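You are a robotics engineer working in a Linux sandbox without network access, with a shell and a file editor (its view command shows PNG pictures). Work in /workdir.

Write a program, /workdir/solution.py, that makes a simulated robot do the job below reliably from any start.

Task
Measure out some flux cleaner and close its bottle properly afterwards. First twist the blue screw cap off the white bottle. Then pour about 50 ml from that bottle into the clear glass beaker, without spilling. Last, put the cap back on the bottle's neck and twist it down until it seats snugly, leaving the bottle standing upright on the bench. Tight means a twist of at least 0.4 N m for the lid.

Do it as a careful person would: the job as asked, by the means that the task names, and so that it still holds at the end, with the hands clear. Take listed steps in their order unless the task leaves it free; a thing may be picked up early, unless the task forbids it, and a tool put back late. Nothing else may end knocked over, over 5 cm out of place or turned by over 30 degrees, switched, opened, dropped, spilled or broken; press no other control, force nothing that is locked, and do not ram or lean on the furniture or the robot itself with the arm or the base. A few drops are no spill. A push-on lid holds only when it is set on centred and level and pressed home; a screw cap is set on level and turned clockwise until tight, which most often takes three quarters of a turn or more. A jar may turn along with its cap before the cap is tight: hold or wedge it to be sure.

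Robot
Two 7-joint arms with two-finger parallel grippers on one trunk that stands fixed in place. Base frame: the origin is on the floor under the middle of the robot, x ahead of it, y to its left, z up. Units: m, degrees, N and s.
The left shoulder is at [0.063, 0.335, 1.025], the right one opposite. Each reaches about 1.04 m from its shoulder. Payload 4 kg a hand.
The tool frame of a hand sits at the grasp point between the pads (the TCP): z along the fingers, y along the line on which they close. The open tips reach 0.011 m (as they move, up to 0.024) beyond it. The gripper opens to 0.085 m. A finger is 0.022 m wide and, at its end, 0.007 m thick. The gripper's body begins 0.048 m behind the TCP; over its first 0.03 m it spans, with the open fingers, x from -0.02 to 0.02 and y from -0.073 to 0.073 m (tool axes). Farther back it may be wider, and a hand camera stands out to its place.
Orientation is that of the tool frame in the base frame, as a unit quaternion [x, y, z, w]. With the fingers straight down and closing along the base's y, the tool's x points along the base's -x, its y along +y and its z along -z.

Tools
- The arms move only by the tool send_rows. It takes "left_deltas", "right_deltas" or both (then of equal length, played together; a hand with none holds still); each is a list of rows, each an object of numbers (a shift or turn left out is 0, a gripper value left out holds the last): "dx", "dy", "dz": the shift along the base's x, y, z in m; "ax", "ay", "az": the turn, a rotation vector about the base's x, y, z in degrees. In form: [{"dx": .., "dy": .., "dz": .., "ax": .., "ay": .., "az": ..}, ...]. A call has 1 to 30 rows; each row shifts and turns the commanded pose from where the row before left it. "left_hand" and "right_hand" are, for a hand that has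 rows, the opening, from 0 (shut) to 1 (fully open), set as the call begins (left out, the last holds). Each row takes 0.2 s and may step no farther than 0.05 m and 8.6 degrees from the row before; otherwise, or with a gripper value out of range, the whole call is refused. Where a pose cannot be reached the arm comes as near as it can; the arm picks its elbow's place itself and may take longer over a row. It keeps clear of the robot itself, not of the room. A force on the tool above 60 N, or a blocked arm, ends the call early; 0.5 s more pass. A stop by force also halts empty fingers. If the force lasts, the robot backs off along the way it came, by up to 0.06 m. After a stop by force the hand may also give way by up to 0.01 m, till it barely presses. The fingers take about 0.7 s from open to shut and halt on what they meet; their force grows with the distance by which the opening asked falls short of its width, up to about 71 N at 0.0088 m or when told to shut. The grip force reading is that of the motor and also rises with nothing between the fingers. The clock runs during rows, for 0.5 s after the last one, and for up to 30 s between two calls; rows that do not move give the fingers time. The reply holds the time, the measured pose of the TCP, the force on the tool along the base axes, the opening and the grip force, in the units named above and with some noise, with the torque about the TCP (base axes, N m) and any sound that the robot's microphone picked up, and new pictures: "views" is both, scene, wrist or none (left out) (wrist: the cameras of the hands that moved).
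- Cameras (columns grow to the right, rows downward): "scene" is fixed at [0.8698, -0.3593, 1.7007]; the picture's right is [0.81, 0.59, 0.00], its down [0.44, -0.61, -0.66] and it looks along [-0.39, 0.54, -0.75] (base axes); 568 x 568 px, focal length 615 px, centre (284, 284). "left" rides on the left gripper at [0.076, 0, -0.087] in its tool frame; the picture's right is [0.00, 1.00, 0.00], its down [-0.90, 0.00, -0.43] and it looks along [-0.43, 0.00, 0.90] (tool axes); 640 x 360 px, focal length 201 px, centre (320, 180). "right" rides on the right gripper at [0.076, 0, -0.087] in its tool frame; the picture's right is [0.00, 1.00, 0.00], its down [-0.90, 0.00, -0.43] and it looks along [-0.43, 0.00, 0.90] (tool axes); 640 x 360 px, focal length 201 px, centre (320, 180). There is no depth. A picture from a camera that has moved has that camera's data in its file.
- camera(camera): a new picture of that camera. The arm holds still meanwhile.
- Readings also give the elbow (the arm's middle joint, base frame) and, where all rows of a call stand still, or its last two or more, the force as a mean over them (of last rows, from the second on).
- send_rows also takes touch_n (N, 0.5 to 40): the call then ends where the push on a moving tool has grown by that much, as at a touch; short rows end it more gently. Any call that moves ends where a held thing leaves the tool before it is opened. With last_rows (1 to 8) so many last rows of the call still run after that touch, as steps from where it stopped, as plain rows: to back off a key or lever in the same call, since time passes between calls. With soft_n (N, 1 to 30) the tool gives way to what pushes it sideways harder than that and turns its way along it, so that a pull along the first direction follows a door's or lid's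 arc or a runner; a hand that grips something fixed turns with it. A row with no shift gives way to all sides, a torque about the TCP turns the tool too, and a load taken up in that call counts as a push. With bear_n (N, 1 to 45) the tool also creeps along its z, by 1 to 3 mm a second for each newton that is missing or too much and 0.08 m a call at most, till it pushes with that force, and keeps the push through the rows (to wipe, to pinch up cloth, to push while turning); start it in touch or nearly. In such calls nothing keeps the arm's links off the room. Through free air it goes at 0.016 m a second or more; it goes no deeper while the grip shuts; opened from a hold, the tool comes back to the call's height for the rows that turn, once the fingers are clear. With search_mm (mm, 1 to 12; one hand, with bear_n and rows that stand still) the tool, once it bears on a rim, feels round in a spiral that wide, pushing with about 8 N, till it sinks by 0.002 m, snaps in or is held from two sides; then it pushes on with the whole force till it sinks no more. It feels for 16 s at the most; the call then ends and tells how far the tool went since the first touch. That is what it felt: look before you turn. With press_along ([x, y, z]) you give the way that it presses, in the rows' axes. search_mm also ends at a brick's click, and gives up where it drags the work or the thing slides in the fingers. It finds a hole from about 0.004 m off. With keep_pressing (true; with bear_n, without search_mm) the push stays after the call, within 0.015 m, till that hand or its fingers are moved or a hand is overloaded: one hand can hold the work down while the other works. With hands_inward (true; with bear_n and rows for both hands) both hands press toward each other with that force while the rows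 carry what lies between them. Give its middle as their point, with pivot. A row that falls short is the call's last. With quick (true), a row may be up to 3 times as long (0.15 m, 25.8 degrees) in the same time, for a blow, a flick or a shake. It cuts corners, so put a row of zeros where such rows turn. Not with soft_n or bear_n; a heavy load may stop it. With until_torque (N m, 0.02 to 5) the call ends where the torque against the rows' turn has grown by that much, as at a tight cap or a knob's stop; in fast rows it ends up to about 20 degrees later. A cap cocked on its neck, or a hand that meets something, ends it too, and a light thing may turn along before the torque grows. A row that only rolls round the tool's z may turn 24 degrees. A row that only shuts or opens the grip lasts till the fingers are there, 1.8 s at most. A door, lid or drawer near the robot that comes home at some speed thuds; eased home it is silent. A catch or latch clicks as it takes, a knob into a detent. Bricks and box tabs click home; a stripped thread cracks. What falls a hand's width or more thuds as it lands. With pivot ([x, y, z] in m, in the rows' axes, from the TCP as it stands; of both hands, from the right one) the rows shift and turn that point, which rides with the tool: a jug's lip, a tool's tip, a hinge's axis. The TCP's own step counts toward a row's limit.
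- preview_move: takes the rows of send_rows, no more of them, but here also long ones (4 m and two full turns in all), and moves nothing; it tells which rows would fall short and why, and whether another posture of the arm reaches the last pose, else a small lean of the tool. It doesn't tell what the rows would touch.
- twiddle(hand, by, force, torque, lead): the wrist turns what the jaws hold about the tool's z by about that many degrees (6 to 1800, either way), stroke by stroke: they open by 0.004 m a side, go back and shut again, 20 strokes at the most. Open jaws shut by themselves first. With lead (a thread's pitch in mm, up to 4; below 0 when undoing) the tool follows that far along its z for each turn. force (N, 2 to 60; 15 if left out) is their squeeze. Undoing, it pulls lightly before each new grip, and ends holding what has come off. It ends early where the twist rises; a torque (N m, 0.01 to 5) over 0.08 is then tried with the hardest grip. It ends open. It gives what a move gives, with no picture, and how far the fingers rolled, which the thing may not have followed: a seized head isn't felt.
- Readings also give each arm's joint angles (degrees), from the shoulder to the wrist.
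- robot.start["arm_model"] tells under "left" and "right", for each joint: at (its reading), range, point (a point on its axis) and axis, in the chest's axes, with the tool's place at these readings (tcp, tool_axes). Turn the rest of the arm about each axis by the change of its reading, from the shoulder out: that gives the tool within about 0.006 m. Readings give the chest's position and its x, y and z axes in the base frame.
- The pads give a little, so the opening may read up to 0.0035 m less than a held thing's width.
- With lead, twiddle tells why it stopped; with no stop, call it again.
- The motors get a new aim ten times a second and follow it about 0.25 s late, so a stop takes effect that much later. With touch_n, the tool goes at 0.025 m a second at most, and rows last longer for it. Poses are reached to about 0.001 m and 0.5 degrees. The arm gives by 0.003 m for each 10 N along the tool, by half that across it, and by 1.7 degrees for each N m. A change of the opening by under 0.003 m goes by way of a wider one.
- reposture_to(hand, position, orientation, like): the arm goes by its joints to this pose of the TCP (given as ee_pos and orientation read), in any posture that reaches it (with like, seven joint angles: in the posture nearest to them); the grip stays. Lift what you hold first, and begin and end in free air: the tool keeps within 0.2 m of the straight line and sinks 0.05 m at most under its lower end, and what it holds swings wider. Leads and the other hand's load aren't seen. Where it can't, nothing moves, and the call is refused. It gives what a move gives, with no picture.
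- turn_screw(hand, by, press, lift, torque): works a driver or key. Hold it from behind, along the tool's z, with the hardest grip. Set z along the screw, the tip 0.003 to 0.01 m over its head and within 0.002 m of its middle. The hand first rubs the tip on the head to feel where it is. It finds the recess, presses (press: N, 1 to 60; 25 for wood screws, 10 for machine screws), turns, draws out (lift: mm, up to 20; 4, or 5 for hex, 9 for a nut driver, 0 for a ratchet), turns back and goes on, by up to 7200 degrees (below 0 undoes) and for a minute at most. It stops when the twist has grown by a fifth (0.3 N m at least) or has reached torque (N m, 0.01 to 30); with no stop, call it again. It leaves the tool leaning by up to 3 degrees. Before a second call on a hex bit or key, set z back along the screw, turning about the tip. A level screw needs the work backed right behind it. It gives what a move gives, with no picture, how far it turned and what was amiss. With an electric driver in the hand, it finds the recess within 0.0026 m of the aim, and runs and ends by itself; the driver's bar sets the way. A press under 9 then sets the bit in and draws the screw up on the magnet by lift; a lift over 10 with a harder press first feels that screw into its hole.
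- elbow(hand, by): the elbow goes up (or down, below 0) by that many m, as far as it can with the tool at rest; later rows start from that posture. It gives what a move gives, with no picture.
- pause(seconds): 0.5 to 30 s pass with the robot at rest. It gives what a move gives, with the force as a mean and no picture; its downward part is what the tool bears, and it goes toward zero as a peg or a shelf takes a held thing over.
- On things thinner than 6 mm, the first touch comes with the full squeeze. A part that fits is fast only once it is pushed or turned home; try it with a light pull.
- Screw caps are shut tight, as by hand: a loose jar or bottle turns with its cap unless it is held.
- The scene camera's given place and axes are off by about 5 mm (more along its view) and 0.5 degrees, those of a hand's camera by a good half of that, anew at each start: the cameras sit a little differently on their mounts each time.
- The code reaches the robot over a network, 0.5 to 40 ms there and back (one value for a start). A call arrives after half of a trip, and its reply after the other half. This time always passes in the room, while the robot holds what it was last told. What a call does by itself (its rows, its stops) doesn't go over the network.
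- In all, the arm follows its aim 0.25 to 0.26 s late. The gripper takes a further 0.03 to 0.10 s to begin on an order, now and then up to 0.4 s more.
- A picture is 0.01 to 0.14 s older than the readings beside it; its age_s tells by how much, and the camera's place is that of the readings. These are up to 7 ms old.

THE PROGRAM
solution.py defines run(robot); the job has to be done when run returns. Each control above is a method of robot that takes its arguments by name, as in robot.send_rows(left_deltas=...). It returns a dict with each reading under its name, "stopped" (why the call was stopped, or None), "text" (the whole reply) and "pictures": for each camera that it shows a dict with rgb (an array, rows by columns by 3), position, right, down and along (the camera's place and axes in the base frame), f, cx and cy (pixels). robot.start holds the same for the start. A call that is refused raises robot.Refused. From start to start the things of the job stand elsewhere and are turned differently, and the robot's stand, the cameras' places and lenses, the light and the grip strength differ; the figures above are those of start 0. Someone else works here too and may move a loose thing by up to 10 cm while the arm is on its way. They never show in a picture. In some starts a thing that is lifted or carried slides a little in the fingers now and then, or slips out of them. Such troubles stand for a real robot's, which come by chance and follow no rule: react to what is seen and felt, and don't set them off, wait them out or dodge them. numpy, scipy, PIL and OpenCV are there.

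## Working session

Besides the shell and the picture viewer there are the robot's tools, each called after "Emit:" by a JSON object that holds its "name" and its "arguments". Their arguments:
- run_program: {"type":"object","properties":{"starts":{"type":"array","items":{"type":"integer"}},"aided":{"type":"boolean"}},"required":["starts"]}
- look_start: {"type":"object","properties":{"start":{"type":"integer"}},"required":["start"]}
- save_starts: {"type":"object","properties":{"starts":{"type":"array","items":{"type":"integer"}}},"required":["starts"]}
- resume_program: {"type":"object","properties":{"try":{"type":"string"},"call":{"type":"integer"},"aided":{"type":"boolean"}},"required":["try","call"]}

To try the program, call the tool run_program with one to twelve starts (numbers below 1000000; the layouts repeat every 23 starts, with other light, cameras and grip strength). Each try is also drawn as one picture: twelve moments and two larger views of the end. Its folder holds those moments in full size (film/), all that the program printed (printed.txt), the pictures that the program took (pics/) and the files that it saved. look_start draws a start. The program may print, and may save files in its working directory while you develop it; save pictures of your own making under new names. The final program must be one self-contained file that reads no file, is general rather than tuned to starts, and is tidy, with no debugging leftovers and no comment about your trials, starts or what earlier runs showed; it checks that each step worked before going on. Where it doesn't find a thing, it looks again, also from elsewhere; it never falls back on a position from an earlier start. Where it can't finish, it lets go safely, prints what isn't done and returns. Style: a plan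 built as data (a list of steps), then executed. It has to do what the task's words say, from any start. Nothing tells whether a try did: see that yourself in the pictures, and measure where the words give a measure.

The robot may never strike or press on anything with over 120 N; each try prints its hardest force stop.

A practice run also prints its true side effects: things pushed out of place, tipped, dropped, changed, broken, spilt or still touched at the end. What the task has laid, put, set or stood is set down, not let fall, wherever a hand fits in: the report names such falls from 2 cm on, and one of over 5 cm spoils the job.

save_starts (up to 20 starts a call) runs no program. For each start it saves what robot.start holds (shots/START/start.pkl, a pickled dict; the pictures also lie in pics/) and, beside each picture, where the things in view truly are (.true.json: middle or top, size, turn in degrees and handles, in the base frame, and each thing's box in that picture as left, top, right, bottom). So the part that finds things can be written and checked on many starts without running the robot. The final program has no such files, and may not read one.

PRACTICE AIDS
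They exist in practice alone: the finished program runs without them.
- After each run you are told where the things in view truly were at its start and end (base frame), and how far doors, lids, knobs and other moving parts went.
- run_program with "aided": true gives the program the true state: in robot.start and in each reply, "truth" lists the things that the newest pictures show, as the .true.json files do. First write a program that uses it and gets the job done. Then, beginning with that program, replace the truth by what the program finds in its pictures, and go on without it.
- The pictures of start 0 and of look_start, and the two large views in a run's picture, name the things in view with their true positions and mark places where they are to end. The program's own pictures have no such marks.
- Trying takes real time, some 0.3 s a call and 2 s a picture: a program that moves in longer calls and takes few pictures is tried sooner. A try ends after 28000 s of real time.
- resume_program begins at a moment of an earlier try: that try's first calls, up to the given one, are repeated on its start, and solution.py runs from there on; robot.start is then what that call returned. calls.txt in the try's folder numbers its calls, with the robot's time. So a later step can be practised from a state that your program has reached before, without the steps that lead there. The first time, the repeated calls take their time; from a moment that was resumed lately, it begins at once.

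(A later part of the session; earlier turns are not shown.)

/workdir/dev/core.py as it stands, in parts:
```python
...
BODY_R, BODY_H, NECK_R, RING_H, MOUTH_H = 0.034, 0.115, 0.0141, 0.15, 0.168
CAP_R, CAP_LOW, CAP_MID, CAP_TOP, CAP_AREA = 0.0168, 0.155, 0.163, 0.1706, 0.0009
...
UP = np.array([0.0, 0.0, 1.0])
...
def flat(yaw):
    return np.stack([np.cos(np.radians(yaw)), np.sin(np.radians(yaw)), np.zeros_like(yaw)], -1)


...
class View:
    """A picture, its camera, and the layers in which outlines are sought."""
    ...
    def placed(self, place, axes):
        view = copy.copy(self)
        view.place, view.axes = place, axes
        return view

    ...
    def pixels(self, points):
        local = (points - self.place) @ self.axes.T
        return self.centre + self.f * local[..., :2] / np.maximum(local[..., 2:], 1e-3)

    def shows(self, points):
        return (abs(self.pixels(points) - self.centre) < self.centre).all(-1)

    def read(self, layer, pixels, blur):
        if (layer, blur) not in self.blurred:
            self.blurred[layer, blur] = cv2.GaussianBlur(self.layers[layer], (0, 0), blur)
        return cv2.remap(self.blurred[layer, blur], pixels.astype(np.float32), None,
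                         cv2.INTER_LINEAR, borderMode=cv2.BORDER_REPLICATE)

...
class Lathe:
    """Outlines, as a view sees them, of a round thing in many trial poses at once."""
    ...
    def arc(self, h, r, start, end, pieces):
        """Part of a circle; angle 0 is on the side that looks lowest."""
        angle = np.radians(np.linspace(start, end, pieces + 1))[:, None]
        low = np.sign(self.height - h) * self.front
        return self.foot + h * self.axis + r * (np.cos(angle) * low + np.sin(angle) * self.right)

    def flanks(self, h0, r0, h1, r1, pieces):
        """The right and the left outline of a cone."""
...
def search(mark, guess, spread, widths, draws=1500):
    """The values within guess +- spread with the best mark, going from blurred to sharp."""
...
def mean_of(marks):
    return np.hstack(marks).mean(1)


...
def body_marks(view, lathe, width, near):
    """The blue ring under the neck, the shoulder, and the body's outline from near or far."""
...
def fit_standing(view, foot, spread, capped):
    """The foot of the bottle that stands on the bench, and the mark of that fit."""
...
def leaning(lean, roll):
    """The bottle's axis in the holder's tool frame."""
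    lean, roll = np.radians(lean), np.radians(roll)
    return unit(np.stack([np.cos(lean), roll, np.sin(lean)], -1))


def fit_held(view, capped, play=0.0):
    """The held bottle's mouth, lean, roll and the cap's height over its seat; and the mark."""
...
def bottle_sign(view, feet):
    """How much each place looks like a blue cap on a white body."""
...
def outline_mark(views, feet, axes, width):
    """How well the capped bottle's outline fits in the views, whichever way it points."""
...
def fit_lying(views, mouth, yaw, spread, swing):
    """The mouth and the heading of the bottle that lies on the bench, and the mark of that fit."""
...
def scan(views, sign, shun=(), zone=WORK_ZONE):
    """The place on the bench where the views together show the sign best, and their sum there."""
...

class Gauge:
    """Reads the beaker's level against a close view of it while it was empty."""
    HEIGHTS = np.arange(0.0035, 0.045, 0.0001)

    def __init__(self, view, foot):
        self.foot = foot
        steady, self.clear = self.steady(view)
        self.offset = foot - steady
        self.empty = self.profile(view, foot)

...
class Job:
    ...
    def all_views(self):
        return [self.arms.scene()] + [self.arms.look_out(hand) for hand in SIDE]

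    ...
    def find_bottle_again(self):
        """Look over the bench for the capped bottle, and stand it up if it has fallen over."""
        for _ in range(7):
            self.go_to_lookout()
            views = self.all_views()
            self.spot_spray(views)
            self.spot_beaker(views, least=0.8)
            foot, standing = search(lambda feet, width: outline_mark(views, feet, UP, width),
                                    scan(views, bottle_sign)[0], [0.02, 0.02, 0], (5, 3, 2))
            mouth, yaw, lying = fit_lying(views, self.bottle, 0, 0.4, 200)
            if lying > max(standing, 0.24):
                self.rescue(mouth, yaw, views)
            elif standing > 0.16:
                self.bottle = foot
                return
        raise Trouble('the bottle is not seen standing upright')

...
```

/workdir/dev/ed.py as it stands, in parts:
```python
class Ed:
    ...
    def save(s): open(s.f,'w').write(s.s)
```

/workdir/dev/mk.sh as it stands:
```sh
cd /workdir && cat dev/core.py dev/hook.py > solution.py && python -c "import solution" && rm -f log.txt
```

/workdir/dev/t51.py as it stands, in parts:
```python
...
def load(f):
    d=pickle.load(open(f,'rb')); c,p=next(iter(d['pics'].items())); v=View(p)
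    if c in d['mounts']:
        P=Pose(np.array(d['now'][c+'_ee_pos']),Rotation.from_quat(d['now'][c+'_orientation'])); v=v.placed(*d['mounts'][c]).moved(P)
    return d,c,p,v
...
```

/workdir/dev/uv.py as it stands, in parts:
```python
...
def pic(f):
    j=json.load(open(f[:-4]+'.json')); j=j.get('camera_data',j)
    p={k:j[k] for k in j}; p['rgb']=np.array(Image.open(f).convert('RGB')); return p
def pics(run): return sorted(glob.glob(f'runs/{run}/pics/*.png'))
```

View /workdir/runs/043_start3002/film.png

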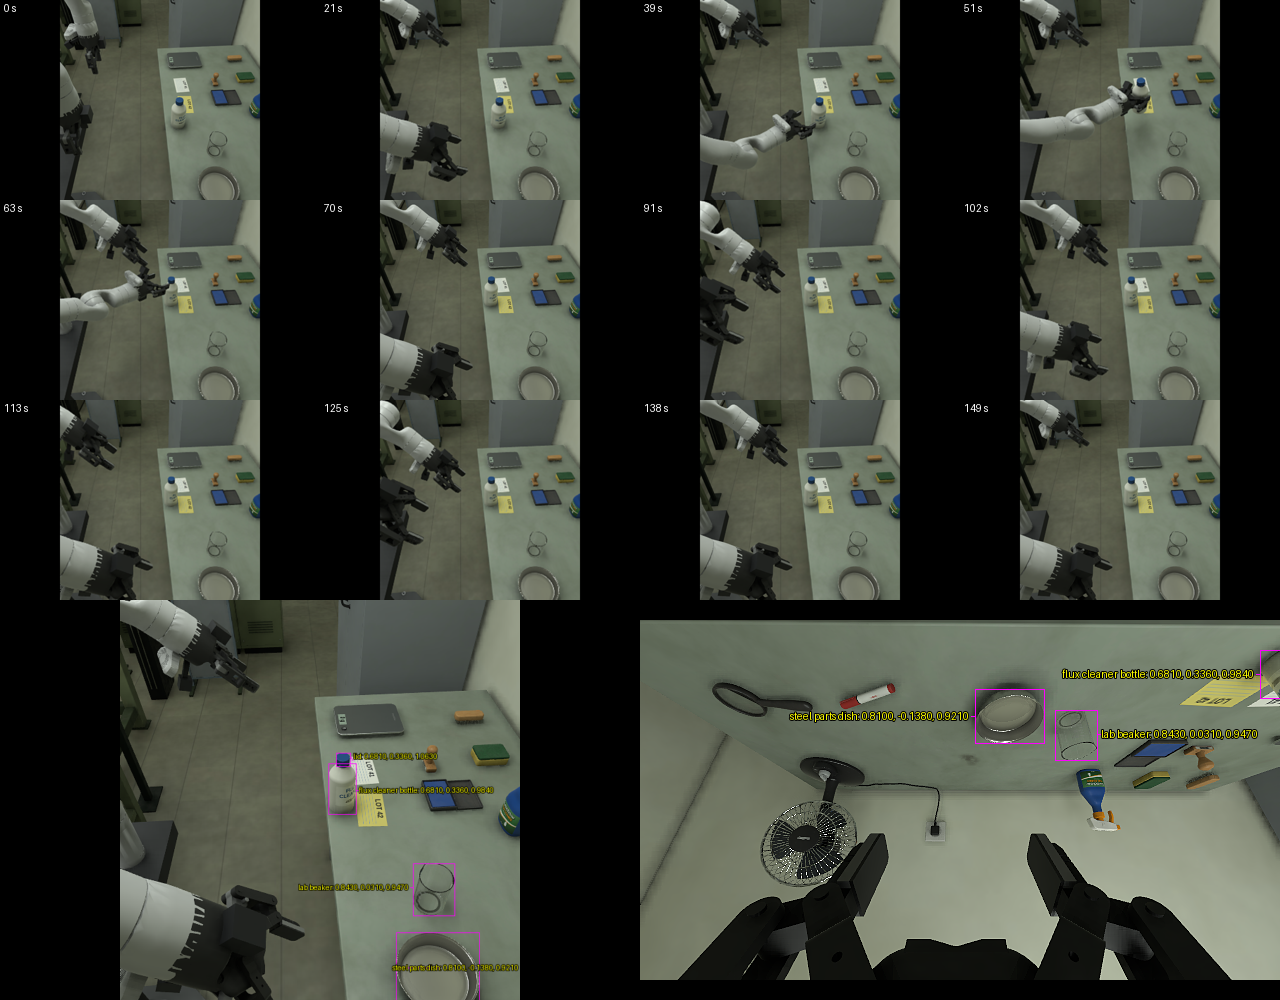

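```bash
cd /workdir && cat runs/043_start3002/calls.txt | cut -c1-170; ls runs/043_start3002/pics | head -80 | tr '\n' ' '; cat dev/uv.py
```

```text
1 2.6 s send_rows
2 3.6 s pause
3 3.6 s camera
4 5.6 s send_rows
5 6.6 s pause
6 6.7 s camera
7 7.9 s pause
8 7.9 s camera
9 9.0 s pause
10 9.0 s camera
11 20.6 s send_rows
12 22.0 s send_rows
13 30.0 s reposture_to
14 31.1 s pause
15 31.1 s camera
16 31.4 s camera
17 32.5 s pause
18 32.5 s camera
19 33.6 s pause
20 33.6 s camera
21 39.0 s send_rows
22 40.0 s pause
23 40.0 s camera
24 42.4 s send_rows
25 43.4 s pause
26 43.4 s camera
27 44.4 s send_rows
28 46.1 s send_rows
29 47.7 s send_rows
30 48.7 s pause
31 48.7 s camera
32 51.2 s send_rows
33 52.5 s send_rows
34 53.7 s send_rows
35 54.7 s send_rows
36 56.9 s send_rows
37 60.0 s send_rows
38 61.0 s pause
39 61.0 s camera
40 62.5 s send_rows
41 69.0 s reposture_to
42 70.4 s send_rows
43 70.4 s camera
44 71.5 s pause
45 71.5 s camera
46 72.5 s pause
47 72.6 s camera
48 79.8 s send_rows
49 80.5 s send_rows
50 82.0 s send_rows
51 82.1 s camera
52 83.1 s pause
53 83.2 s camera
54 84.2 s pause
55 84.2 s camera
56 91.1 s send_rows
57 91.9 s send_rows
58 93.2 s send_rows
59 93.2 s camera
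60 94.3 s pause
61 94.3 s camera
62 95.4 s pause
63 95.4 s camera
64 101.9 s send_rows
65 103.1 s send_rows
66 103.1 s camera
67 104.2 s pause
68 104.2 s camera
69 105.3 s pause
70 105.3 s camera
71 112.8 s send_rows
72 114.5 s send_rows
73 114.6 s camera
74 115.6 s pause
75 115.7 s camera
76 116.7 s pause
77 116.8 s camera
78 124.8 s send_rows
79 126.3 s send_rows
80 126.3 s camera
81 127.4 s pause
82 127.4 s camera
83 128.4 s pause
84 128.5 s camera
85 136.9 s send_rows
86 138.0 s send_rows
87 138.1 s camera
88 139.1 s pause
89 139.2 s camera
90 140.2 s pause
91 140.2 s camera
92 148.6 s send_rows
000_left.json 000_left.png 000_right.json 000_right.png 000_scene.json 000_scene.png 003_left.json 003_left.png 007_right.json 007_right.png 009_left.json 009_left.png 011_right.json 011_right.png 018_right.json 018_right.png 019_scene.json 019_scene.png 021_left.json 021_left.png 023_right.json 023_right.png 027_right.json 027_right.png 030_right.json 030_right.png 036_right.json 036_right.png 046_right.json 046_right.png 052_scene.json 052_scene.png 054_left.json 054_left.png 056_right.json 056_right.png 061_scene.json 061_scene.png 063_left.json 063_left.png 065_right.json 065_right.png 070_scene.json 070_scene.png 072_left.json 072_left.png 074_right.json 074_right.png 078_scene.json 078_scene.png 080_left.json 080_left.png 082_right.json 082_right.png 086_scene.json 086_scene.png 088_left.json 088_left.png 090_right.json 090_right.png 094_scene.json 094_scene.png 096_left.json 096_left.png 098_right.json 098_right.png 102_scene.json 102_scene.png 104_left.json 104_left.png 106_right.json 106_right.png import sys,json,glob; sys.path.insert(0,'dev')
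from core import *
from PIL import Image
def pic(f):
    j=json.load(open(f[:-4]+'.json')); j=j.get('camera_data',j)
    p={k:j[k] for k in j}; p['rgb']=np.array(Image.open(f).convert('RGB')); return p
def pics(run): return sorted(glob.glob(f'runs/{run}/pics/*.png'))
```

```bash
cd /workdir && cat > dev/t60.py <<'E'
import sys; sys.path.insert(0,'dev')
from uv import *
fs=pics('043_start3002')
true=np.array([0.681,0.336,0.9])
i=[k for k,f in enumerate(fs) if f.endswith('052_scene.png')][0]
for k in range(i,len(fs),3):
    views=[View(pic(f)) for f in fs[k:k+3]]
    foot,st=scan(views,bottle_sign)
    f2,standing=search(lambda feet,w: outline_mark(views,feet,UP,w),foot,[.02,.02,0],(5,3,2))
    f3,s3=search(lambda feet,w: outline_mark(views,feet,UP,w),true,[.02,.02,0],(5,3,2))
    print(fs[k][-13:],foot.round(3),round(st,2),f2.round(3),round(standing,2),'| true',[round(float(bottle_sign(v,true[None])[0]),2) for v in views],f3.round(3),round(s3,2),[round(float(outline_mark([v],f3[None],UP,2)[0]),2) for v in views],[bool(v.shows(true+0.1*UP)) for v in views])
E
python dev/t60.py; python - <<'E'
from PIL import Image
import glob
fs=[f'/workdir/runs/043_start3002/pics/{n}.png' for n in ('036_right','046_right','054_left','056_right','063_left','072_left')]
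W=Image.new('RGB',(1280,1080))
for i,f in enumerate(fs): W.paste(Image.open(f),(640*(i%2),360*(i//2)))
W.save('/workdir/dev/m.png')
E
```

```text
052_scene.png [0.684 0.343 0.9  ] 1.78 [0.67  0.336 0.9  ] 0.08 | true [0.81, 0.77, 0.0] [0.67  0.336 0.9  ] 0.08 [0.13, 0.14, -0.03] [True, True, False]
061_scene.png [0.696 0.346 0.9  ] 2.64 [0.678 0.337 0.9  ] 0.14 | true [0.82, 0.74, 0.67] [0.67  0.336 0.9  ] 0.13 [0.13, 0.16, 0.09] [True, True, True]
070_scene.png [0.696 0.349 0.9  ] 2.55 [0.68  0.333 0.9  ] 0.1 | true [0.8, 0.67, 0.69] [0.679 0.333 0.9  ] 0.1 [0.09, 0.15, 0.05] [True, True, True]
078_scene.png [0.684 0.343 0.9  ] 1.73 [0.67  0.336 0.9  ] 0.08 | true [0.8, 0.73, 0.0] [0.67  0.336 0.9  ] 0.08 [0.11, 0.14, -0.02] [True, True, False]
086_scene.png [0.696 0.346 0.9  ] 2.64 [0.678 0.337 0.9  ] 0.14 | true [0.82, 0.74, 0.69] [0.67  0.336 0.9  ] 0.13 [0.12, 0.16, 0.1] [True, True, True]
094_scene.png [0.696 0.349 0.9  ] 2.57 [0.679 0.335 0.9  ] 0.09 | true [0.79, 0.69, 0.67] [0.679 0.333 0.9  ] 0.1 [0.09, 0.15, 0.05] [True, True, True]
102_scene.png [0.684 0.343 0.9  ] 1.75 [0.67  0.336 0.9  ] 0.09 | true [0.8, 0.73, 0.0] [0.67  0.336 0.9  ] 0.09 [0.12, 0.14, -0.0] [True, True, False]
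```

View /workdir/dev/m.png

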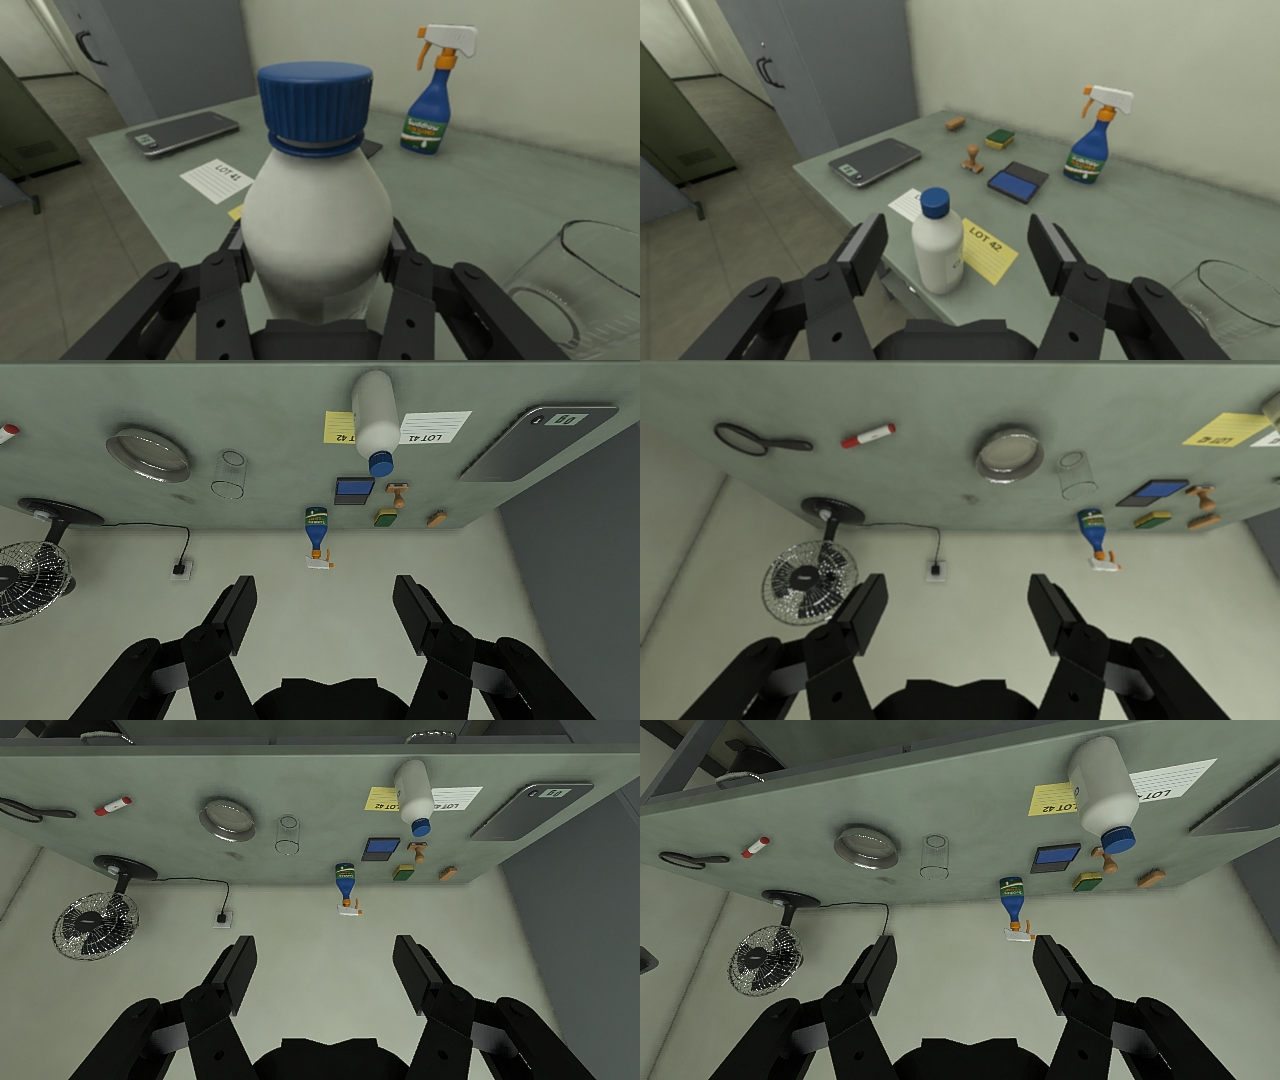

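```bash
cd /workdir && ls runs/*/p*find_bottle_again* 2>/dev/null | awk -F/ '{print $2}' | sort | uniq -c | tr '\n' ' '; ls runs/*/p*find_bottle_again* | head -5; cat dev/t51.py | head -30
```

```text
     18 022_start1       9 022_start13      18 022_start2      15 022_start7      18 022_start9       9 023_start1      18 023_start12       6 023_start2       3 023_start7       6 024_start0       6 024_start13       6 024_start17       6 024_start20       9 024_start7 runs/022_start1/p047_find_bottle_again-all_views.pkl
runs/022_start1/p049_find_bottle_again-all_views.pkl
runs/022_start1/p051_find_bottle_again-all_views.pkl
runs/022_start1/p066_find_bottle_again-all_views.pkl
runs/022_start1/p068_find_bottle_again-all_views.pkl
import sys,glob,pickle; sys.path.insert(0,'dev')
from uv import *
def load(f):
    d=pickle.load(open(f,'rb')); c,p=next(iter(d['pics'].items())); v=View(p)
    if c in d['mounts']:
        P=Pose(np.array(d['now'][c+'_ee_pos']),Rotation.from_quat(d['now'][c+'_orientation'])); v=v.placed(*d['mounts'][c]).moved(P)
    return d,c,p,v
if __name__=='__main__':
    tiles=[]
    for f in sys.argv[1:]:
        d,c,p,v=load(f); im=np.zeros((400,640,3),np.uint8); r=np.asarray(p['rgb'])
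        m=(v.layers['tint']>0.3); r=r.copy(); e=cv2.dilate(m.astype(np.uint8),np.ones((3,3)))>m; r[e]=(255,0,0)
        s=min(400/r.shape[0],640/r.shape[1]); r=cv2.resize(r,None,fx=s,fy=s); im[:r.shape[0],:r.shape[1]]=r[:400,:640]
        cv2.putText(im,f[-45:],(5,392),0,.5,(255,255,0),1); tiles.append(im)
    while len(tiles)%2: tiles.append(tiles[0]*0)
    Image.fromarray(np.vstack([np.hstack(tiles[i:i+2]) for i in range(0,len(tiles),2)])).save('dev/m.png')
```

```bash
cd /workdir && cat > dev/t61.py <<'E'
import sys; sys.path.insert(0,'dev')
from t51 import *
fs=sorted(glob.glob('runs/*/p*find_bottle_again-all_views.pkl'))
sets=[]
for k in range(0,len(fs),3):
    L=[load(f) for f in fs[k:k+3]]
    ts=[t for d,*_ in L for t in (d['truth'] or []) if t['name']=='flux cleaner bottle']
    ls=[t for d,*_ in L for t in (d['truth'] or []) if t['name']=='lid']
    sets.append((fs[k][5:22],[l[3] for l in L],np.array(ts[0]['centre']) if ts else None, np.array(ls[0]['centre']) if ls else None, L[0][0]['bottle']))
fs=pics('043_start3002'); i=[k for k,f in enumerate(fs) if f.endswith('052_scene.png')][0]
for k in range(i,i+9,3): sets.append(('3002',[View(pic(f)) for f in fs[k:k+3]],np.array([.681,.336,.984]),np.array([.681,.336,1.063]),np.array([.7,.19,.9])))
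pickle.dump(sets,open('dev/sets.pkl','wb'))
for name,views,c,l,b in sets:
    foot,st=scan(views,bottle_sign)
    f2,standing=search(lambda feet,w: outline_mark(views,feet,UP,w),foot,[.02,.02,0],(5,3,2))
    mouth,yaw,lying=fit_lying(views,b,0,.4,200)
    print(name,c,'sign',foot[:2].round(3),round(st,2),'standing',round(standing,2),'lying',round(lying,2),(mouth-0.084*flat(yaw))[:2].round(3),flush=True)
E
time python dev/t61.py
```

```text
022_start1/p047_f [0.844 0.036 0.934] sign [ 0.981 -0.095] 0.91 standing 0.03 lying 0.35 [0.846 0.038]
022_start1/p066_f [0.844 0.036 0.934] sign [ 0.981 -0.095] 0.86 standing 0.04 lying 0.37 [0.851 0.036]
022_start1/p086_f [0.844 0.036 0.934] sign [0.762 0.022] 1.08 standing 0.11 lying 0.44 [0.851 0.038]
022_start1/p106_f [0.844 0.036 0.934] sign [ 0.981 -0.095] 0.9 standing 0.03 lying 0.37 [0.845 0.038]
022_start1/p125_f [0.844 0.036 0.934] sign [ 0.981 -0.095] 0.88 standing 0.03 lying 0.4 [0.851 0.038]
022_start1/p144_f [0.844 0.036 0.934] sign [0.774 0.028] 1.13 standing 0.12 lying 0.45 [0.849 0.038]
022_start13/p046_ [0.302 0.299 0.034] sign [0.732 0.295] 1.19 standing 0.1 lying 0.17 [0.738 0.484]
022_start13/p068_ [0.302 0.299 0.034] sign [0.747 0.316] 1.22 standing 0.1 lying 0.09 [0.755 0.487]
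022_start13/p092_ [0.302 0.299 0.034] sign [0.747 0.268] 1.55 standing 0.08 lying 0.19 [0.739 0.487]
022_start2/p051_f [0.885 0.175 0.934] sign [0.687 0.103] 0.98 standing 0.05 lying 0.47 [0.881 0.174]
022_start2/p073_f [0.885 0.175 0.934] sign [0.801 0.094] 0.82 standing 0.02 lying 0.43 [0.881 0.172]
022_start2/p095_f [0.886 0.174 0.933] sign [0.789 0.106] 1.42 standing 0.05 lying 0.48 [0.882 0.172]
022_start2/p116_f [0.886 0.174 0.933] sign [0.687 0.094] 0.96 standing 0.05 lying 0.47 [0.881 0.171]
022_start2/p140_f [0.886 0.174 0.933] sign [0.801 0.094] 0.78 standing 0.01 lying 0.45 [0.882 0.172]
022_start2/p159_f [0.886 0.174 0.933] sign [0.789 0.106] 1.36 standing 0.06 lying 0.47 [0.881 0.172]
022_start7/p067_f [0.628 0.223 0.934] sign [0.684 0.136] 0.9 standing 0.04 lying 0.42 [0.632 0.227]
022_start7/p088_f [0.628 0.223 0.934] sign [0.714 0.139] 0.75 standing 0.05 lying 0.27 [0.631 0.227]
022_start7/p106_f [0.628 0.223 0.934] sign [0.705 0.343] 0.86 standing 0.04 lying 0.47 [0.632 0.227]
022_start7/p127_f [0.628 0.223 0.934] sign [0.678 0.142] 0.9 standing 0.04 lying 0.42 [0.631 0.227]
022_start7/p145_f [0.628 0.223 0.934] sign [0.717 0.136] 0.69 standing 0.04 lying 0.29 [0.634 0.225]
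022_start9/p044_f [0.947 0.106 0.934] sign [0.75  0.196] 0.9 standing 0.08 lying 0.36 [0.951 0.103]
022_start9/p063_f [0.947 0.106 0.934] sign [0.771 0.208] 0.94 standing 0.04 lying 0.4 [0.953 0.104]
022_start9/p081_f [0.947 0.106 0.934] sign [0.771 0.196] 0.88 standing 0.06 lying 0.36 [0.953 0.103]
022_start9/p100_f [0.947 0.106 0.934] sign [0.738 0.196] 0.91 standing 0.09 lying 0.35 [0.951 0.103]
022_start9/p119_f [0.947 0.106 0.934] sign [0.771 0.211] 0.93 standing 0.03 lying 0.39 [0.953 0.103]
022_start9/p137_f [0.947 0.106 0.934] sign [0.771 0.196] 0.9 standing 0.06 lying 0.38 [0.954 0.103]
023_start1/p045_f [0.827 0.061 0.934] sign [ 0.981 -0.095] 0.9 standing 0.03 lying 0.38 [0.829 0.064]
023_start1/p073_f [ 0.726 -0.089  0.934] sign [ 0.981 -0.095] 0.86 standing 0.04 lying 0.44 [ 0.726 -0.089]
023_start1/p095_f [ 0.727 -0.091  0.934] sign [ 0.981 -0.095] 0.91 standing 0.03 lying 0.46 [ 0.727 -0.09 ]
023_start12/p045_ [0.327 0.051 0.034] sign [0.723 0.121] 0.97 standing 0.04 lying 0.13 [0.729 0.447]
023_start12/p053_ None sign [0.747 0.328] 0.97 standing 0.06 lying 0.13 [0.733 0.462]
023_start12/p062_ None sign [0.747 0.304] 1.02 standing 0.07 lying 0.18 [0.729 0.454]
023_start12/p071_ None sign [0.708 0.118] 0.93 standing 0.04 lying 0.14 [0.726 0.457]
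023_start12/p078_ None sign [0.75  0.115] 0.96 standing 0.05 lying 0.14 [0.733 0.463]
023_start12/p086_ None sign [0.75  0.301] 1.01 standing 0.06 lying 0.19 [0.73  0.454]
023_start2/p075_f [0.888 0.149 0.934] sign [0.666 0.226] 1.05 standing 0.09 lying 0.44 [0.886 0.148]
023_start2/p103_f [0.764 0.235 0.934] sign [0.723 0.1  ] 1.39 standing 0.06 lying 0.4 [0.767 0.233]
023_start7/p044_f [0.736 0.332 0.934] sign [0.687 0.151] 0.74 standing 0.05 lying 0.59 [0.738 0.336]
024_start0/p048_f [0.779 0.127 0.934] sign [0.888 0.199] 1.0 standing 0.05 lying 0.51 [0.781 0.129]
024_start0/p077_f [0.78  0.129 0.984] sign [0.783 0.133] 2.23 standing 0.23 lying 0.12 [0.702 0.434]
024_start13/p051_ [0.782 0.055 0.933] sign [0.732 0.295] 1.18 standing 0.11 lying 0.33 [0.778 0.061]
024_start13/p083_ [0.781 0.055 0.984] sign [0.774 0.064] 2.25 standing 0.18 lying 0.11 [0.736 0.465]
024_start17/p049_ [0.812 0.227 0.934] sign [0.822 0.067] 1.45 standing 0.06 lying 0.49 [0.814 0.226]
024_start17/p077_ [0.827 0.223 0.984] sign [0.831 0.229] 1.98 standing 0.32 lying 0.11 [0.708 0.43 ]
024_start20/p047_ [0.863 0.323 0.938] sign [0.798 0.166] 1.22 standing 0.03 lying 0.32 [0.869 0.326]
024_start20/p076_ [0.86  0.339 0.984] sign [0.864 0.349] 2.37 standing 0.27 lying 0.14 [0.746 0.488]
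024_start7/p071_f [0.744 0.2   0.934] sign [0.678 0.148] 0.85 standing 0.05 lying 0.5 [0.745 0.205]
024_start7/p091_f [0.725 0.191 0.934] sign [0.693 0.223] 0.7 standing 0.07 lying 0.49 [0.726 0.195]
024_start7/p117_f [0.749 0.196 0.984] sign [0.756 0.202] 1.99 standing 0.28 lying 0.21 [0.683 0.503]
3002 [0.681 0.336 0.984] sign [0.684 0.343] 1.78 standing 0.08 lying 0.21 [0.762 0.443]
3002 [0.681 0.336 0.984] sign [0.696 0.346] 2.64 standing 0.14 lying 0.23 [0.743 0.428]
3002 [0.681 0.336 0.984] sign [0.696 0.349] 2.55 standing 0.1 lying 0.2 [0.766 0.453]
real	3m51.750s
user	3m43.577s
sys	0m7.118s
```

```bash
cd /workdir && python - <<'E'
s=open('dev/core.py').read()
a='''            foot, standing = search(lambda feet, width: outline_mark(views, feet, UP, width),
                                    scan(views, bottle_sign)[0], [0.02, 0.02, 0], (5, 3, 2))
            mouth, yaw, lying = fit_lying(views, self.bottle, 0, 0.4, 200)
'''
b='''            foot, standing = find_standing(views)
            mouth, yaw, lying = fit_lying(views, self.bottle, 0, 0.4, 200)
'''
assert a in s; s=s.replace(a,b)
a='''class Gauge:
'''
b='''def find_standing(views):
    """The capped bottle's foot, and how clearly its outline or its colours show it standing."""
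    spot, strength = scan(views, bottle_sign)
    foot, outline = search(lambda feet, width: outline_mark(views, feet, UP, width),
                           spot, [0.02, 0.02, 0], (5, 3, 2))
    return foot, max(outline, (strength - 1) / 4)


class Gauge:
'''
assert a in s; s=s.replace(a,b)
open('dev/core.py','w').write(s)
E
cat > dev/t62.py <<'E'
import sys; sys.path.insert(0,'dev')
from uv import *
for n in ('046_right','054_left','063_left','072_left','065_right'):
    v=View(pic(f'runs/043_start3002/pics/{n}.png'))
    print(n,fit_standing(v,np.array([.69,.34,.9]),.04,True))
E
python dev/t62.py; sh dev/mk.sh
```

```text
046_right (array([0.67992863, 0.33782343, 0.89901373]), np.float32(0.26921505))
054_left (array([0.68582807, 0.33937319, 0.899     ]), np.float32(0.3673828))
063_left (array([0.68437216, 0.34043801, 0.89900075]), np.float32(0.38650924))
072_left (array([0.68722924, 0.3403988 , 0.899     ]), np.float32(0.39799255))
065_right (array([0.68879845, 0.34067601, 0.899     ]), np.float32(0.3384155))
```

Emit:
{"name": "run_program", "arguments": {"starts": [3002], "aided": true}}

```text
start 3002: the program ran to its end; ended at 371 s after 169 calls; force stops 0; side effects: none; picture: runs/044_start3002/film.png
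truly, at the start (base frame, m): flux cleaner bottle middle [0.701, 0.189, 0.984], turned 29.0 degrees; lab beaker middle [0.843, 0.031, 0.947], turned -68.0 degrees; lid middle [0.701, 0.189, 1.063], turned 29.0 degrees
truly, at the end (base frame, m): flux cleaner bottle middle [0.675, 0.168, 0.984], turned 24.0 degrees; lab beaker middle [0.843, 0.031, 0.947], turned -69.0 degrees; lid middle [0.675, 0.168, 1.063], turned 120.0 degrees; lot card middle [0.76, 0.32, 0.9], turned -93.0 degrees; steel parts dish middle [0.81, -0.138, 0.921], turned -90.0 degrees; lot card middle [0.76, 0.48, 0.9], turned -88.0 degrees
truly, parts that move: left side bench drawer slides from 0 (shut) to 415 (open) mm: 0 at the start, 0 to 0 on the way, 0 at the end; flux cleaner spray bottle trigger turns from 0 (shut) to 20 (open) degrees: -0 at the start, -0 to -0 on the way, -0 at the end; parts scale tare button slides from 0 (shut) to 2 (open) mm: -0 at the start, -0 to -0 on the way, -0 at the end
Done: about 47 ml poured, cap tight, bottle standing.
```

```bash
cd /workdir && grep -v "fit_held\|likeliest\|raise_elbow" runs/044_start3002/log.txt | cut -c1-210 | head -60
```

```text
    3 fit_mount [ 2.3  -2.75 -1.8 ] q 0.79
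    6 fit_mount [-0.47  2.11  1.65] q 0.66
    10 scan bottle_sign [711. 199.] err [10. 10.] strength 2.54
    10 scan beaker_sign [852.  31.] err [9. 0.] strength 1.54
    10 scan spray_sign [1116.  241.] err [nan nan] strength 2.00
    10 choose_hands right
    13 reposture right like [ 24.  30. -20. 115.   0. -40.  15.] got [29.8, 27.5, -12.4, 103.4, -5.4, -28.7, 9.9]
    15 fit_standing err [-0.78  0.49] q 0.29
    20 scan beaker_sign [852.  31.] err [9. 0.] strength 1.15
    23 fit_standing err [2.31 1.88] q 0.39
    26 fit_standing err [-0.09 -0.09] q 0.33
28 43.5 take_bottle send_rows  flux IN HAND [-3.8 -0.4 -1.4] tilt 0;  
    34 carry [17.9, 56.7, -46.2, 65.7, 30.2, -5.3, 8.9]
35 53.5 uncap/present send_rows  flux IN HAND [-12.   -0.1  -2.7] tilt 22;  
    40 present [0.68 0.3  1.14]
    42 bring_capper [-27.6, 38.9, -67.3, 44.6, 33.8, 91.0, 101.6]
47 87.2 take_cap_off/twist twiddle  lid IN HAND [ 0.3  0.4 17.3] tilt 23; it has come off its thread and is still held ['fingers rolled: -281.0', 'strokes: 3']
55 105.6 go_to_beaker/carry send_rows  flux IN HAND [-19.    0.1  -2.7] tilt 2;  
    62 carry [13.3, 35.8, -13.2, 89.4, -4.0, -19.4, 11.4]
    65 see_beaker True err [ 0.08 -2.37] z 0.7 q 0.67
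    68 see_beaker True err [ 0.06 -2.7 ] z 0.7 q 0.61
    68 go_to_beaker (np.float64(24.8026601534175), -1) [42.4, 47.5, 27.8, 97.1, -14.5, -39.6, 50.7]
69 158.5 pour pause  force [0.01, -0.01, -2.45]  
75 174.1 pour/dose pause  force [-0.07, -0.14, -2.3]  
    77 dose TILT 82.37806899533284 asked 82.67 true ml 25.4
78 179.4 pour/view_beaker send_rows  flux IN HAND [-20.1   0.1  -5.6] tilt 60;  
    80 millilitres 27.74482360752787 model 25.5 rim 0.65/0.63 peak 0.50
    80 measure poured 25.5
86 196.3 pour/dose pause  force [-0.09, 0.09, -2.03]  
    88 dose TILT 83.81361004830565 asked 83.99 true ml 47.2
    91 millilitres 41.918692004118036 model 47.3 rim 0.64/0.63 peak 0.48
    91 measure poured 47.3
    98 carry [17.6, 49.9, -40.8, 65.7, 3.0, 4.9, 29.2]
    101 present [0.68 0.25 1.14]
    102 bring_capper [-17.5, 36.3, -53.4, 41.8, 26.0, 91.1, 103.2]
106 227.9 recap/set_cap_on send_rows  stopped in row 14 (left hand): the force on the tool changed by as much as was asked; the commanded pose now lies on the row's line, as far along as the tool got 
    108 see_cap lift 11.9 q 0.26 seat [-1.02  1.29 28.72] cap [-0.88 -0.   16.78] true [ 0.03 -0.27 16.34]
113 235.8 recap/set_cap_on send_rows  stopped in row 10 (left hand): the force on the tool changed by as much as was asked; the commanded pose now lies on the row's line, as far along as the tool got 
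    115 see_cap lift 11.8 q 0.24 seat [-0.8   0.37 28.62] cap [-0.88 -0.   16.82] true [ 0.29 -0.09 15.62]
120 243.8 recap/set_cap_on send_rows  stopped in row 11 (left hand): the force on the tool changed by as much as was asked; the commanded pose now lies on the row's line, as far along as the tool got 
    122 see_cap lift 11.8 q 0.23 seat [-1.1   0.87 28.63] cap [-0.88 -0.   16.79] true [ 0.27 -0.34 15.61]
127 251.9 recap/set_cap_on send_rows  stopped in row 10 (left hand): the force on the tool changed by as much as was asked; the commanded pose now lies on the row's line, as far along as the tool got 
    129 see_cap lift 12.2 q 0.23 seat [-1.98 -0.26 28.84] cap [-0.88 -0.   16.59] true [-0.2  -0.49 15.55]
134 261.0 recap/set_cap_on send_rows  stopped in row 16 (left hand): the force on the tool changed by as much as was asked; the commanded pose now lies on the row's line, as far along as the tool got 
    136 see_cap lift 2.3 q 0.26 seat [-0.09 -0.21 19.26] cap [-0.88 -0.   16.98] true [ 0.12 -0.27 16.  ]
142 281.5 tighten/twist twiddle  the twist at the wrist rose to the torque asked for ['fingers rolled: 7.0', 'strokes: 2']
152 338.9 tighten/twist twiddle  the twist at the wrist rose to the torque asked for ['fingers rolled: 251.0', 'strokes: 5']
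    162 carry [35.2, 40.1, -7.6, 59.2, 9.1, 28.0, -5.4]
164 362.6 put_bottle_down/let_bottle_go send_rows  stopped in row 11 (right hand): the force on the tool changed by as much as was asked; the commanded pose now lies on the row's line, as far along as the tool 
165 365.1 put_bottle_down/let_bottle_go pause  force [0.55, -0.23, 0.06]  
167 370.1 let_bottle_go/back_away send_rows  flux MOVED [-14. -12.  -3.];  
    169 fit_standing err [-0.4   0.54] q 0.34
END 371.1
```

```bash
cd /workdir && tail -22 runs/044_start3002/log.txt | cut -c1-230; python - <<'E'
import glob,re,numpy as np
good=[];bad=[]
for f in sorted(glob.glob('/workdir/runs/*/log.txt')):
    if int(f.split('/')[3][:3])<20: continue
    for l in open(f):
        m=re.search(r'fit_standing err \[(.*?)\] q (\S+)',l)
        if m:
            e=np.array(m[1].split(),float); q=float(m[2])
            (good if np.linalg.norm(e)<8 else bad if np.isfinite(e).all() else good).append((q,f.split('/')[3],l.split()[0],m[1]))
print(len(good),sorted(good)[:25]); print(len(bad),sorted(bad)[::-1][:40])
E
```

```text
    122 see_cap lift 11.8 q 0.23 seat [-1.1   0.87 28.63] cap [-0.88 -0.   16.79] true [ 0.27 -0.34 15.61]
    125 fit_held mouth [ 58.74   0.36 -34.87] lean -19.7 roll 0.3 lift 0.0 q 0.39 err [-0.12 -0.19 -1.29] gap 0.0648
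    125 likeliest_spot [-1.88  0.  ]
127 251.9 recap/set_cap_on send_rows  stopped in row 10 (left hand): the force on the tool changed by as much as was asked; the commanded pose now lies on the row's line, as far along as the tool got 
    129 see_cap lift 12.2 q 0.23 seat [-1.98 -0.26 28.84] cap [-0.88 -0.   16.59] true [-0.2  -0.49 15.55]
    132 fit_held mouth [ 58.73   0.34 -34.85] lean -19.7 roll 0.2 lift 0.0 q 0.39 err [-0.02 -0.18 -1.4 ] gap 0.0648
    132 likeliest_spot [0.12 0.  ]
134 261.0 recap/set_cap_on send_rows  stopped in row 16 (left hand): the force on the tool changed by as much as was asked; the commanded pose now lies on the row's line, as far along as the tool got 
    136 see_cap lift 2.3 q 0.26 seat [-0.09 -0.21 19.26] cap [-0.88 -0.   16.98] true [ 0.12 -0.27 16.  ]
    139 fit_held mouth [ 59.36   0.59 -42.59] lean -40.0 roll 0.7 lift -1.6 q 0.25 err [15.33 -0.67 16.77] gap 0.0648 truelift 3.6
142 281.5 tighten/twist twiddle  the twist at the wrist rose to the torque asked for ['fingers rolled: 7.0', 'strokes: 2']
    147 fit_held mouth [ 59.29   1.   -33.31] lean -18.4 roll 0.8 lift 3.1 q 0.30 err [-0.08 -0.21 -0.56] gap 0.0653 truelift 3.4
    149 fit_held mouth [ 59.35   1.04 -33.36] lean -18.4 roll 0.8 lift 3.0 q 0.30 err [-0.02 -0.21 -0.61] gap 0.0653 truelift 3.4
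152 338.9 tighten/twist twiddle  the twist at the wrist rose to the torque asked for ['fingers rolled: 251.0', 'strokes: 5']
    157 fit_held mouth [ 55.83   0.74 -44.77] lean -37.1 roll 1.5 lift -1.2 q 0.24 err [ 9.34 -1.45 12.04] gap 0.0646 truelift 0.5
    159 raise_elbow [22.2, 50.3, -34.5, 45.4, 2.9, 41.0, 29.5]
    162 carry [35.2, 40.1, -7.6, 59.2, 9.1, 28.0, -5.4]
164 362.6 put_bottle_down/let_bottle_go send_rows  stopped in row 11 (right hand): the force on the tool changed by as much as was asked; the commanded pose now lies on the row's line, as far along as the tool got 
165 365.1 put_bottle_down/let_bottle_go pause  force [0.55, -0.23, 0.06]  
167 370.1 let_bottle_go/back_away send_rows  flux MOVED [-14. -12.  -3.];  
    169 fit_standing err [-0.4   0.54] q 0.34
END 371.1
424 [(0.24, '027_start113', '59', '1.24 1.37'), (0.25, '027_start113', '34', '1.31 1.46'), (0.26, '022_start13', '24', '2.41 1.68'), (0.26, '024_start13', '25', '2.73 2.05'), (0.26, '031_start13', '24', '2.76 2.  '), (0.26, '032_start13', '24', '2.09 1.82'), (0.26, '033_start13', '24', '2.79 1.93'), (0.28, '021_start39', '22', '0.77 0.22'), (0.28, '022_start2', '17', '0.2  1.31'), (0.28, '022_start5', '73', '-1.19  0.41'), (0.28, '023_start12', '16', '0.75 0.99'), (0.28, '023_start15', '99', '-0.18  1.4 '), (0.28, '039_start4', '269', '-0.01  1.  '), (0.28, '040_start2', '286', '1.05 0.33'), (0.28, '042_start12', '17', '0.6  1.23'), (0.29, '022_start5', '53', ' 0.62 -0.48'), (0.29, '023_start15', '25', '0.6  0.02'), (0.29, '023_start15', '39', '0.25 1.03'), (0.29, '023_start15', '51', ' 1.19 -0.15'), (0.29, '023_start2', '16', '0.59 1.22'), (0.29, '023_start2', '43', '0.63 0.83'), (0.29, '039_start15', '27', '0.57 0.28'), (0.29, '039_start4', '53', '-0.38 -0.19'), (0.29, '040_start15', '303',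 '0.33 2.09'), (0.29, '040_start15', '45', '0.02 1.48')]
20 [(0.15, '021_start31', '41', '126.36  77.55'), (0.13, '023_start2', '70', '-108.63   22.57'), (0.1, '023_start12', '41', '379.06 152.02'), (0.08, '023_start1', '40', '-79.27 -43.19'), (0.07, '037_start0', '174', '-31.43   6.24'), (0.07, '022_start2', '45', '-114.31   -4.02'), (0.07, '020_start1', '14', '131.16  28.79'), (0.06, '037_start11', '143', '-24.68  10.12'), (0.06, '037_start0', '145', '-31.12   5.36'), (0.06, '022_start1', '41', '-81.32 -41.25'), (0.06, '020_start2', '16', '82.86  9.1 '), (0.05, '037_start0', '203', '-54.34   9.3 '), (0.05, '023_start1', '91', '-34.89  35.97'), (0.05, '022_start9', '39', '-67.48   0.79'), (0.04, '037_start11', '200', '-35.2   17.35'), (0.04, '037_start11', '171', '-35.3   17.98'), (0.03, '023_start7', '40', '   6.36 -139.4 '), (0.02, '022_start7', '63', '119.07 -43.83'), (0.02, '022_start13', '42', ' 438.91 -202.24'), (0.01, '020_start3', '14', '57.36 29.84')]
```

```bash
cd /workdir && ls runs/044_start3002/p1[3-5]*.pkl; cat > dev/t63.py <<'E'
import sys; sys.path.insert(0,'dev')
from t51 import *
def held_mark(view,capped):
    def mark(trial, width):
        axes = leaning(trial[:, 3], trial[:, 4])
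        feet = trial[:, :3] - RING_H * axes
        top = cap_marks if capped else neck_marks
        return mean_of(body_marks(view, Lathe(view, feet, axes), width, True)
                       + top(view, Lathe(view, feet + trial[:, 5:] * axes, axes), width))
    return mark
def draw(im,view,r,col):
    mouth,lean,roll,lift=r[:4]; ax=leaning(lean,roll); L=Lathe(view,(mouth-MOUTH_H*ax)[None],ax); C=Lathe(view,(mouth-(MOUTH_H-lift)*ax)[None],ax)
    ls=[L.arc(0.116, 0.0338, 55, 100, 6), L.arc(0.116, 0.0338, -100, -55, 6),*L.flanks(0.122, 0.0309, 0.143, 0.017, 8),L.arc(RING_H, 0.0167, -80, 80, 20),C.arc(CAP_TOP, 0.0165, 100, 260, 16), C.arc(CAP_LOW, 0.0165, -70, 70, 14),*C.flanks(0.1565, CAP_R, 0.169, CAP_R, 8)]
    for l in ls: cv2.polylines(im,[np.int32((view.pixels(l)[0]+.5)*2)],False,col,1)
if __name__=='__main__':
  tiles=[]
  for n in (139,147,157):
    f=glob.glob(f'runs/044_start3002/p{n}*.pkl')[0]; d=pickle.load(open(f,'rb')); c,p=next(iter(d['pics'].items())); v=View(p).placed(*d['mounts'][c])
    r=fit_held(v,True,0.012); print(n,r)
    mark=held_mark(v,True)
    best,q=search(mark,[*(np.array([.0593,.001,-.0333])-.018*leaning(-18.4,0)),-18.4,0,.003],[.003,.001,.003,4,1,.004],(3,1.5,1),2500); t=(best[:3]+.018*leaning(*best[3:5]),*best[3:],q); print('   near true',t)
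    im=cv2.resize(np.asarray(p['rgb']),None,fx=2,fy=2); draw(im,v,r,(255,0,0)); draw(im,v,t,(0,255,0)); tiles.append(im[:,400:880])
  Image.fromarray(np.hstack(tiles)).save('dev/m.png')
E
python dev/t63.py
```

```text
runs/044_start3002/p132_set_cap_on-see_held.pkl
runs/044_start3002/p136_set_cap_on-see_cap.pkl
runs/044_start3002/p139_tighten-see_held.pkl
runs/044_start3002/p147_tighten-see_held.pkl
runs/044_start3002/p149_tighten-see_held.pkl
runs/044_start3002/p157_tighten-see_held.pkl
139 (array([ 0.05935712,  0.00058571, -0.0425908 ]), np.float64(-40.0), np.float64(0.7032186303445547), np.float64(-0.0015647728295723198), np.float32(0.2511091))
   near true (array([ 0.05764754,  0.00044672, -0.03464268]), np.float64(-21.94534007271902), np.float64(0.24973245786604878), np.float64(0.0036998957012356055), np.float32(0.27409315))
147 (array([ 0.05928885,  0.001003  , -0.03331009]), np.float64(-18.36578122629926), np.float64(0.8316375328243694), np.float64(0.0030500824349205115), np.float32(0.2978237))
   near true (array([ 0.0593273 ,  0.00100004, -0.0333358 ]), np.float64(-18.36729065314346), np.float64(0.8080437275334211), np.float64(0.0030012492524353054), np.float32(0.29776502))
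157 (array([ 0.0558319 ,  0.00074287, -0.04477074]), np.float64(-37.05418876889734), np.float64(1.470193621691372), np.float64(-0.0011922532276673638), np.float32(0.23546924))
   near true (array([ 0.05627632,  0.00115519, -0.03747654]), np.float64(-22.4), np.float64(1.0), np.float64(0.00011937274821283446), np.float32(0.16384462))
```

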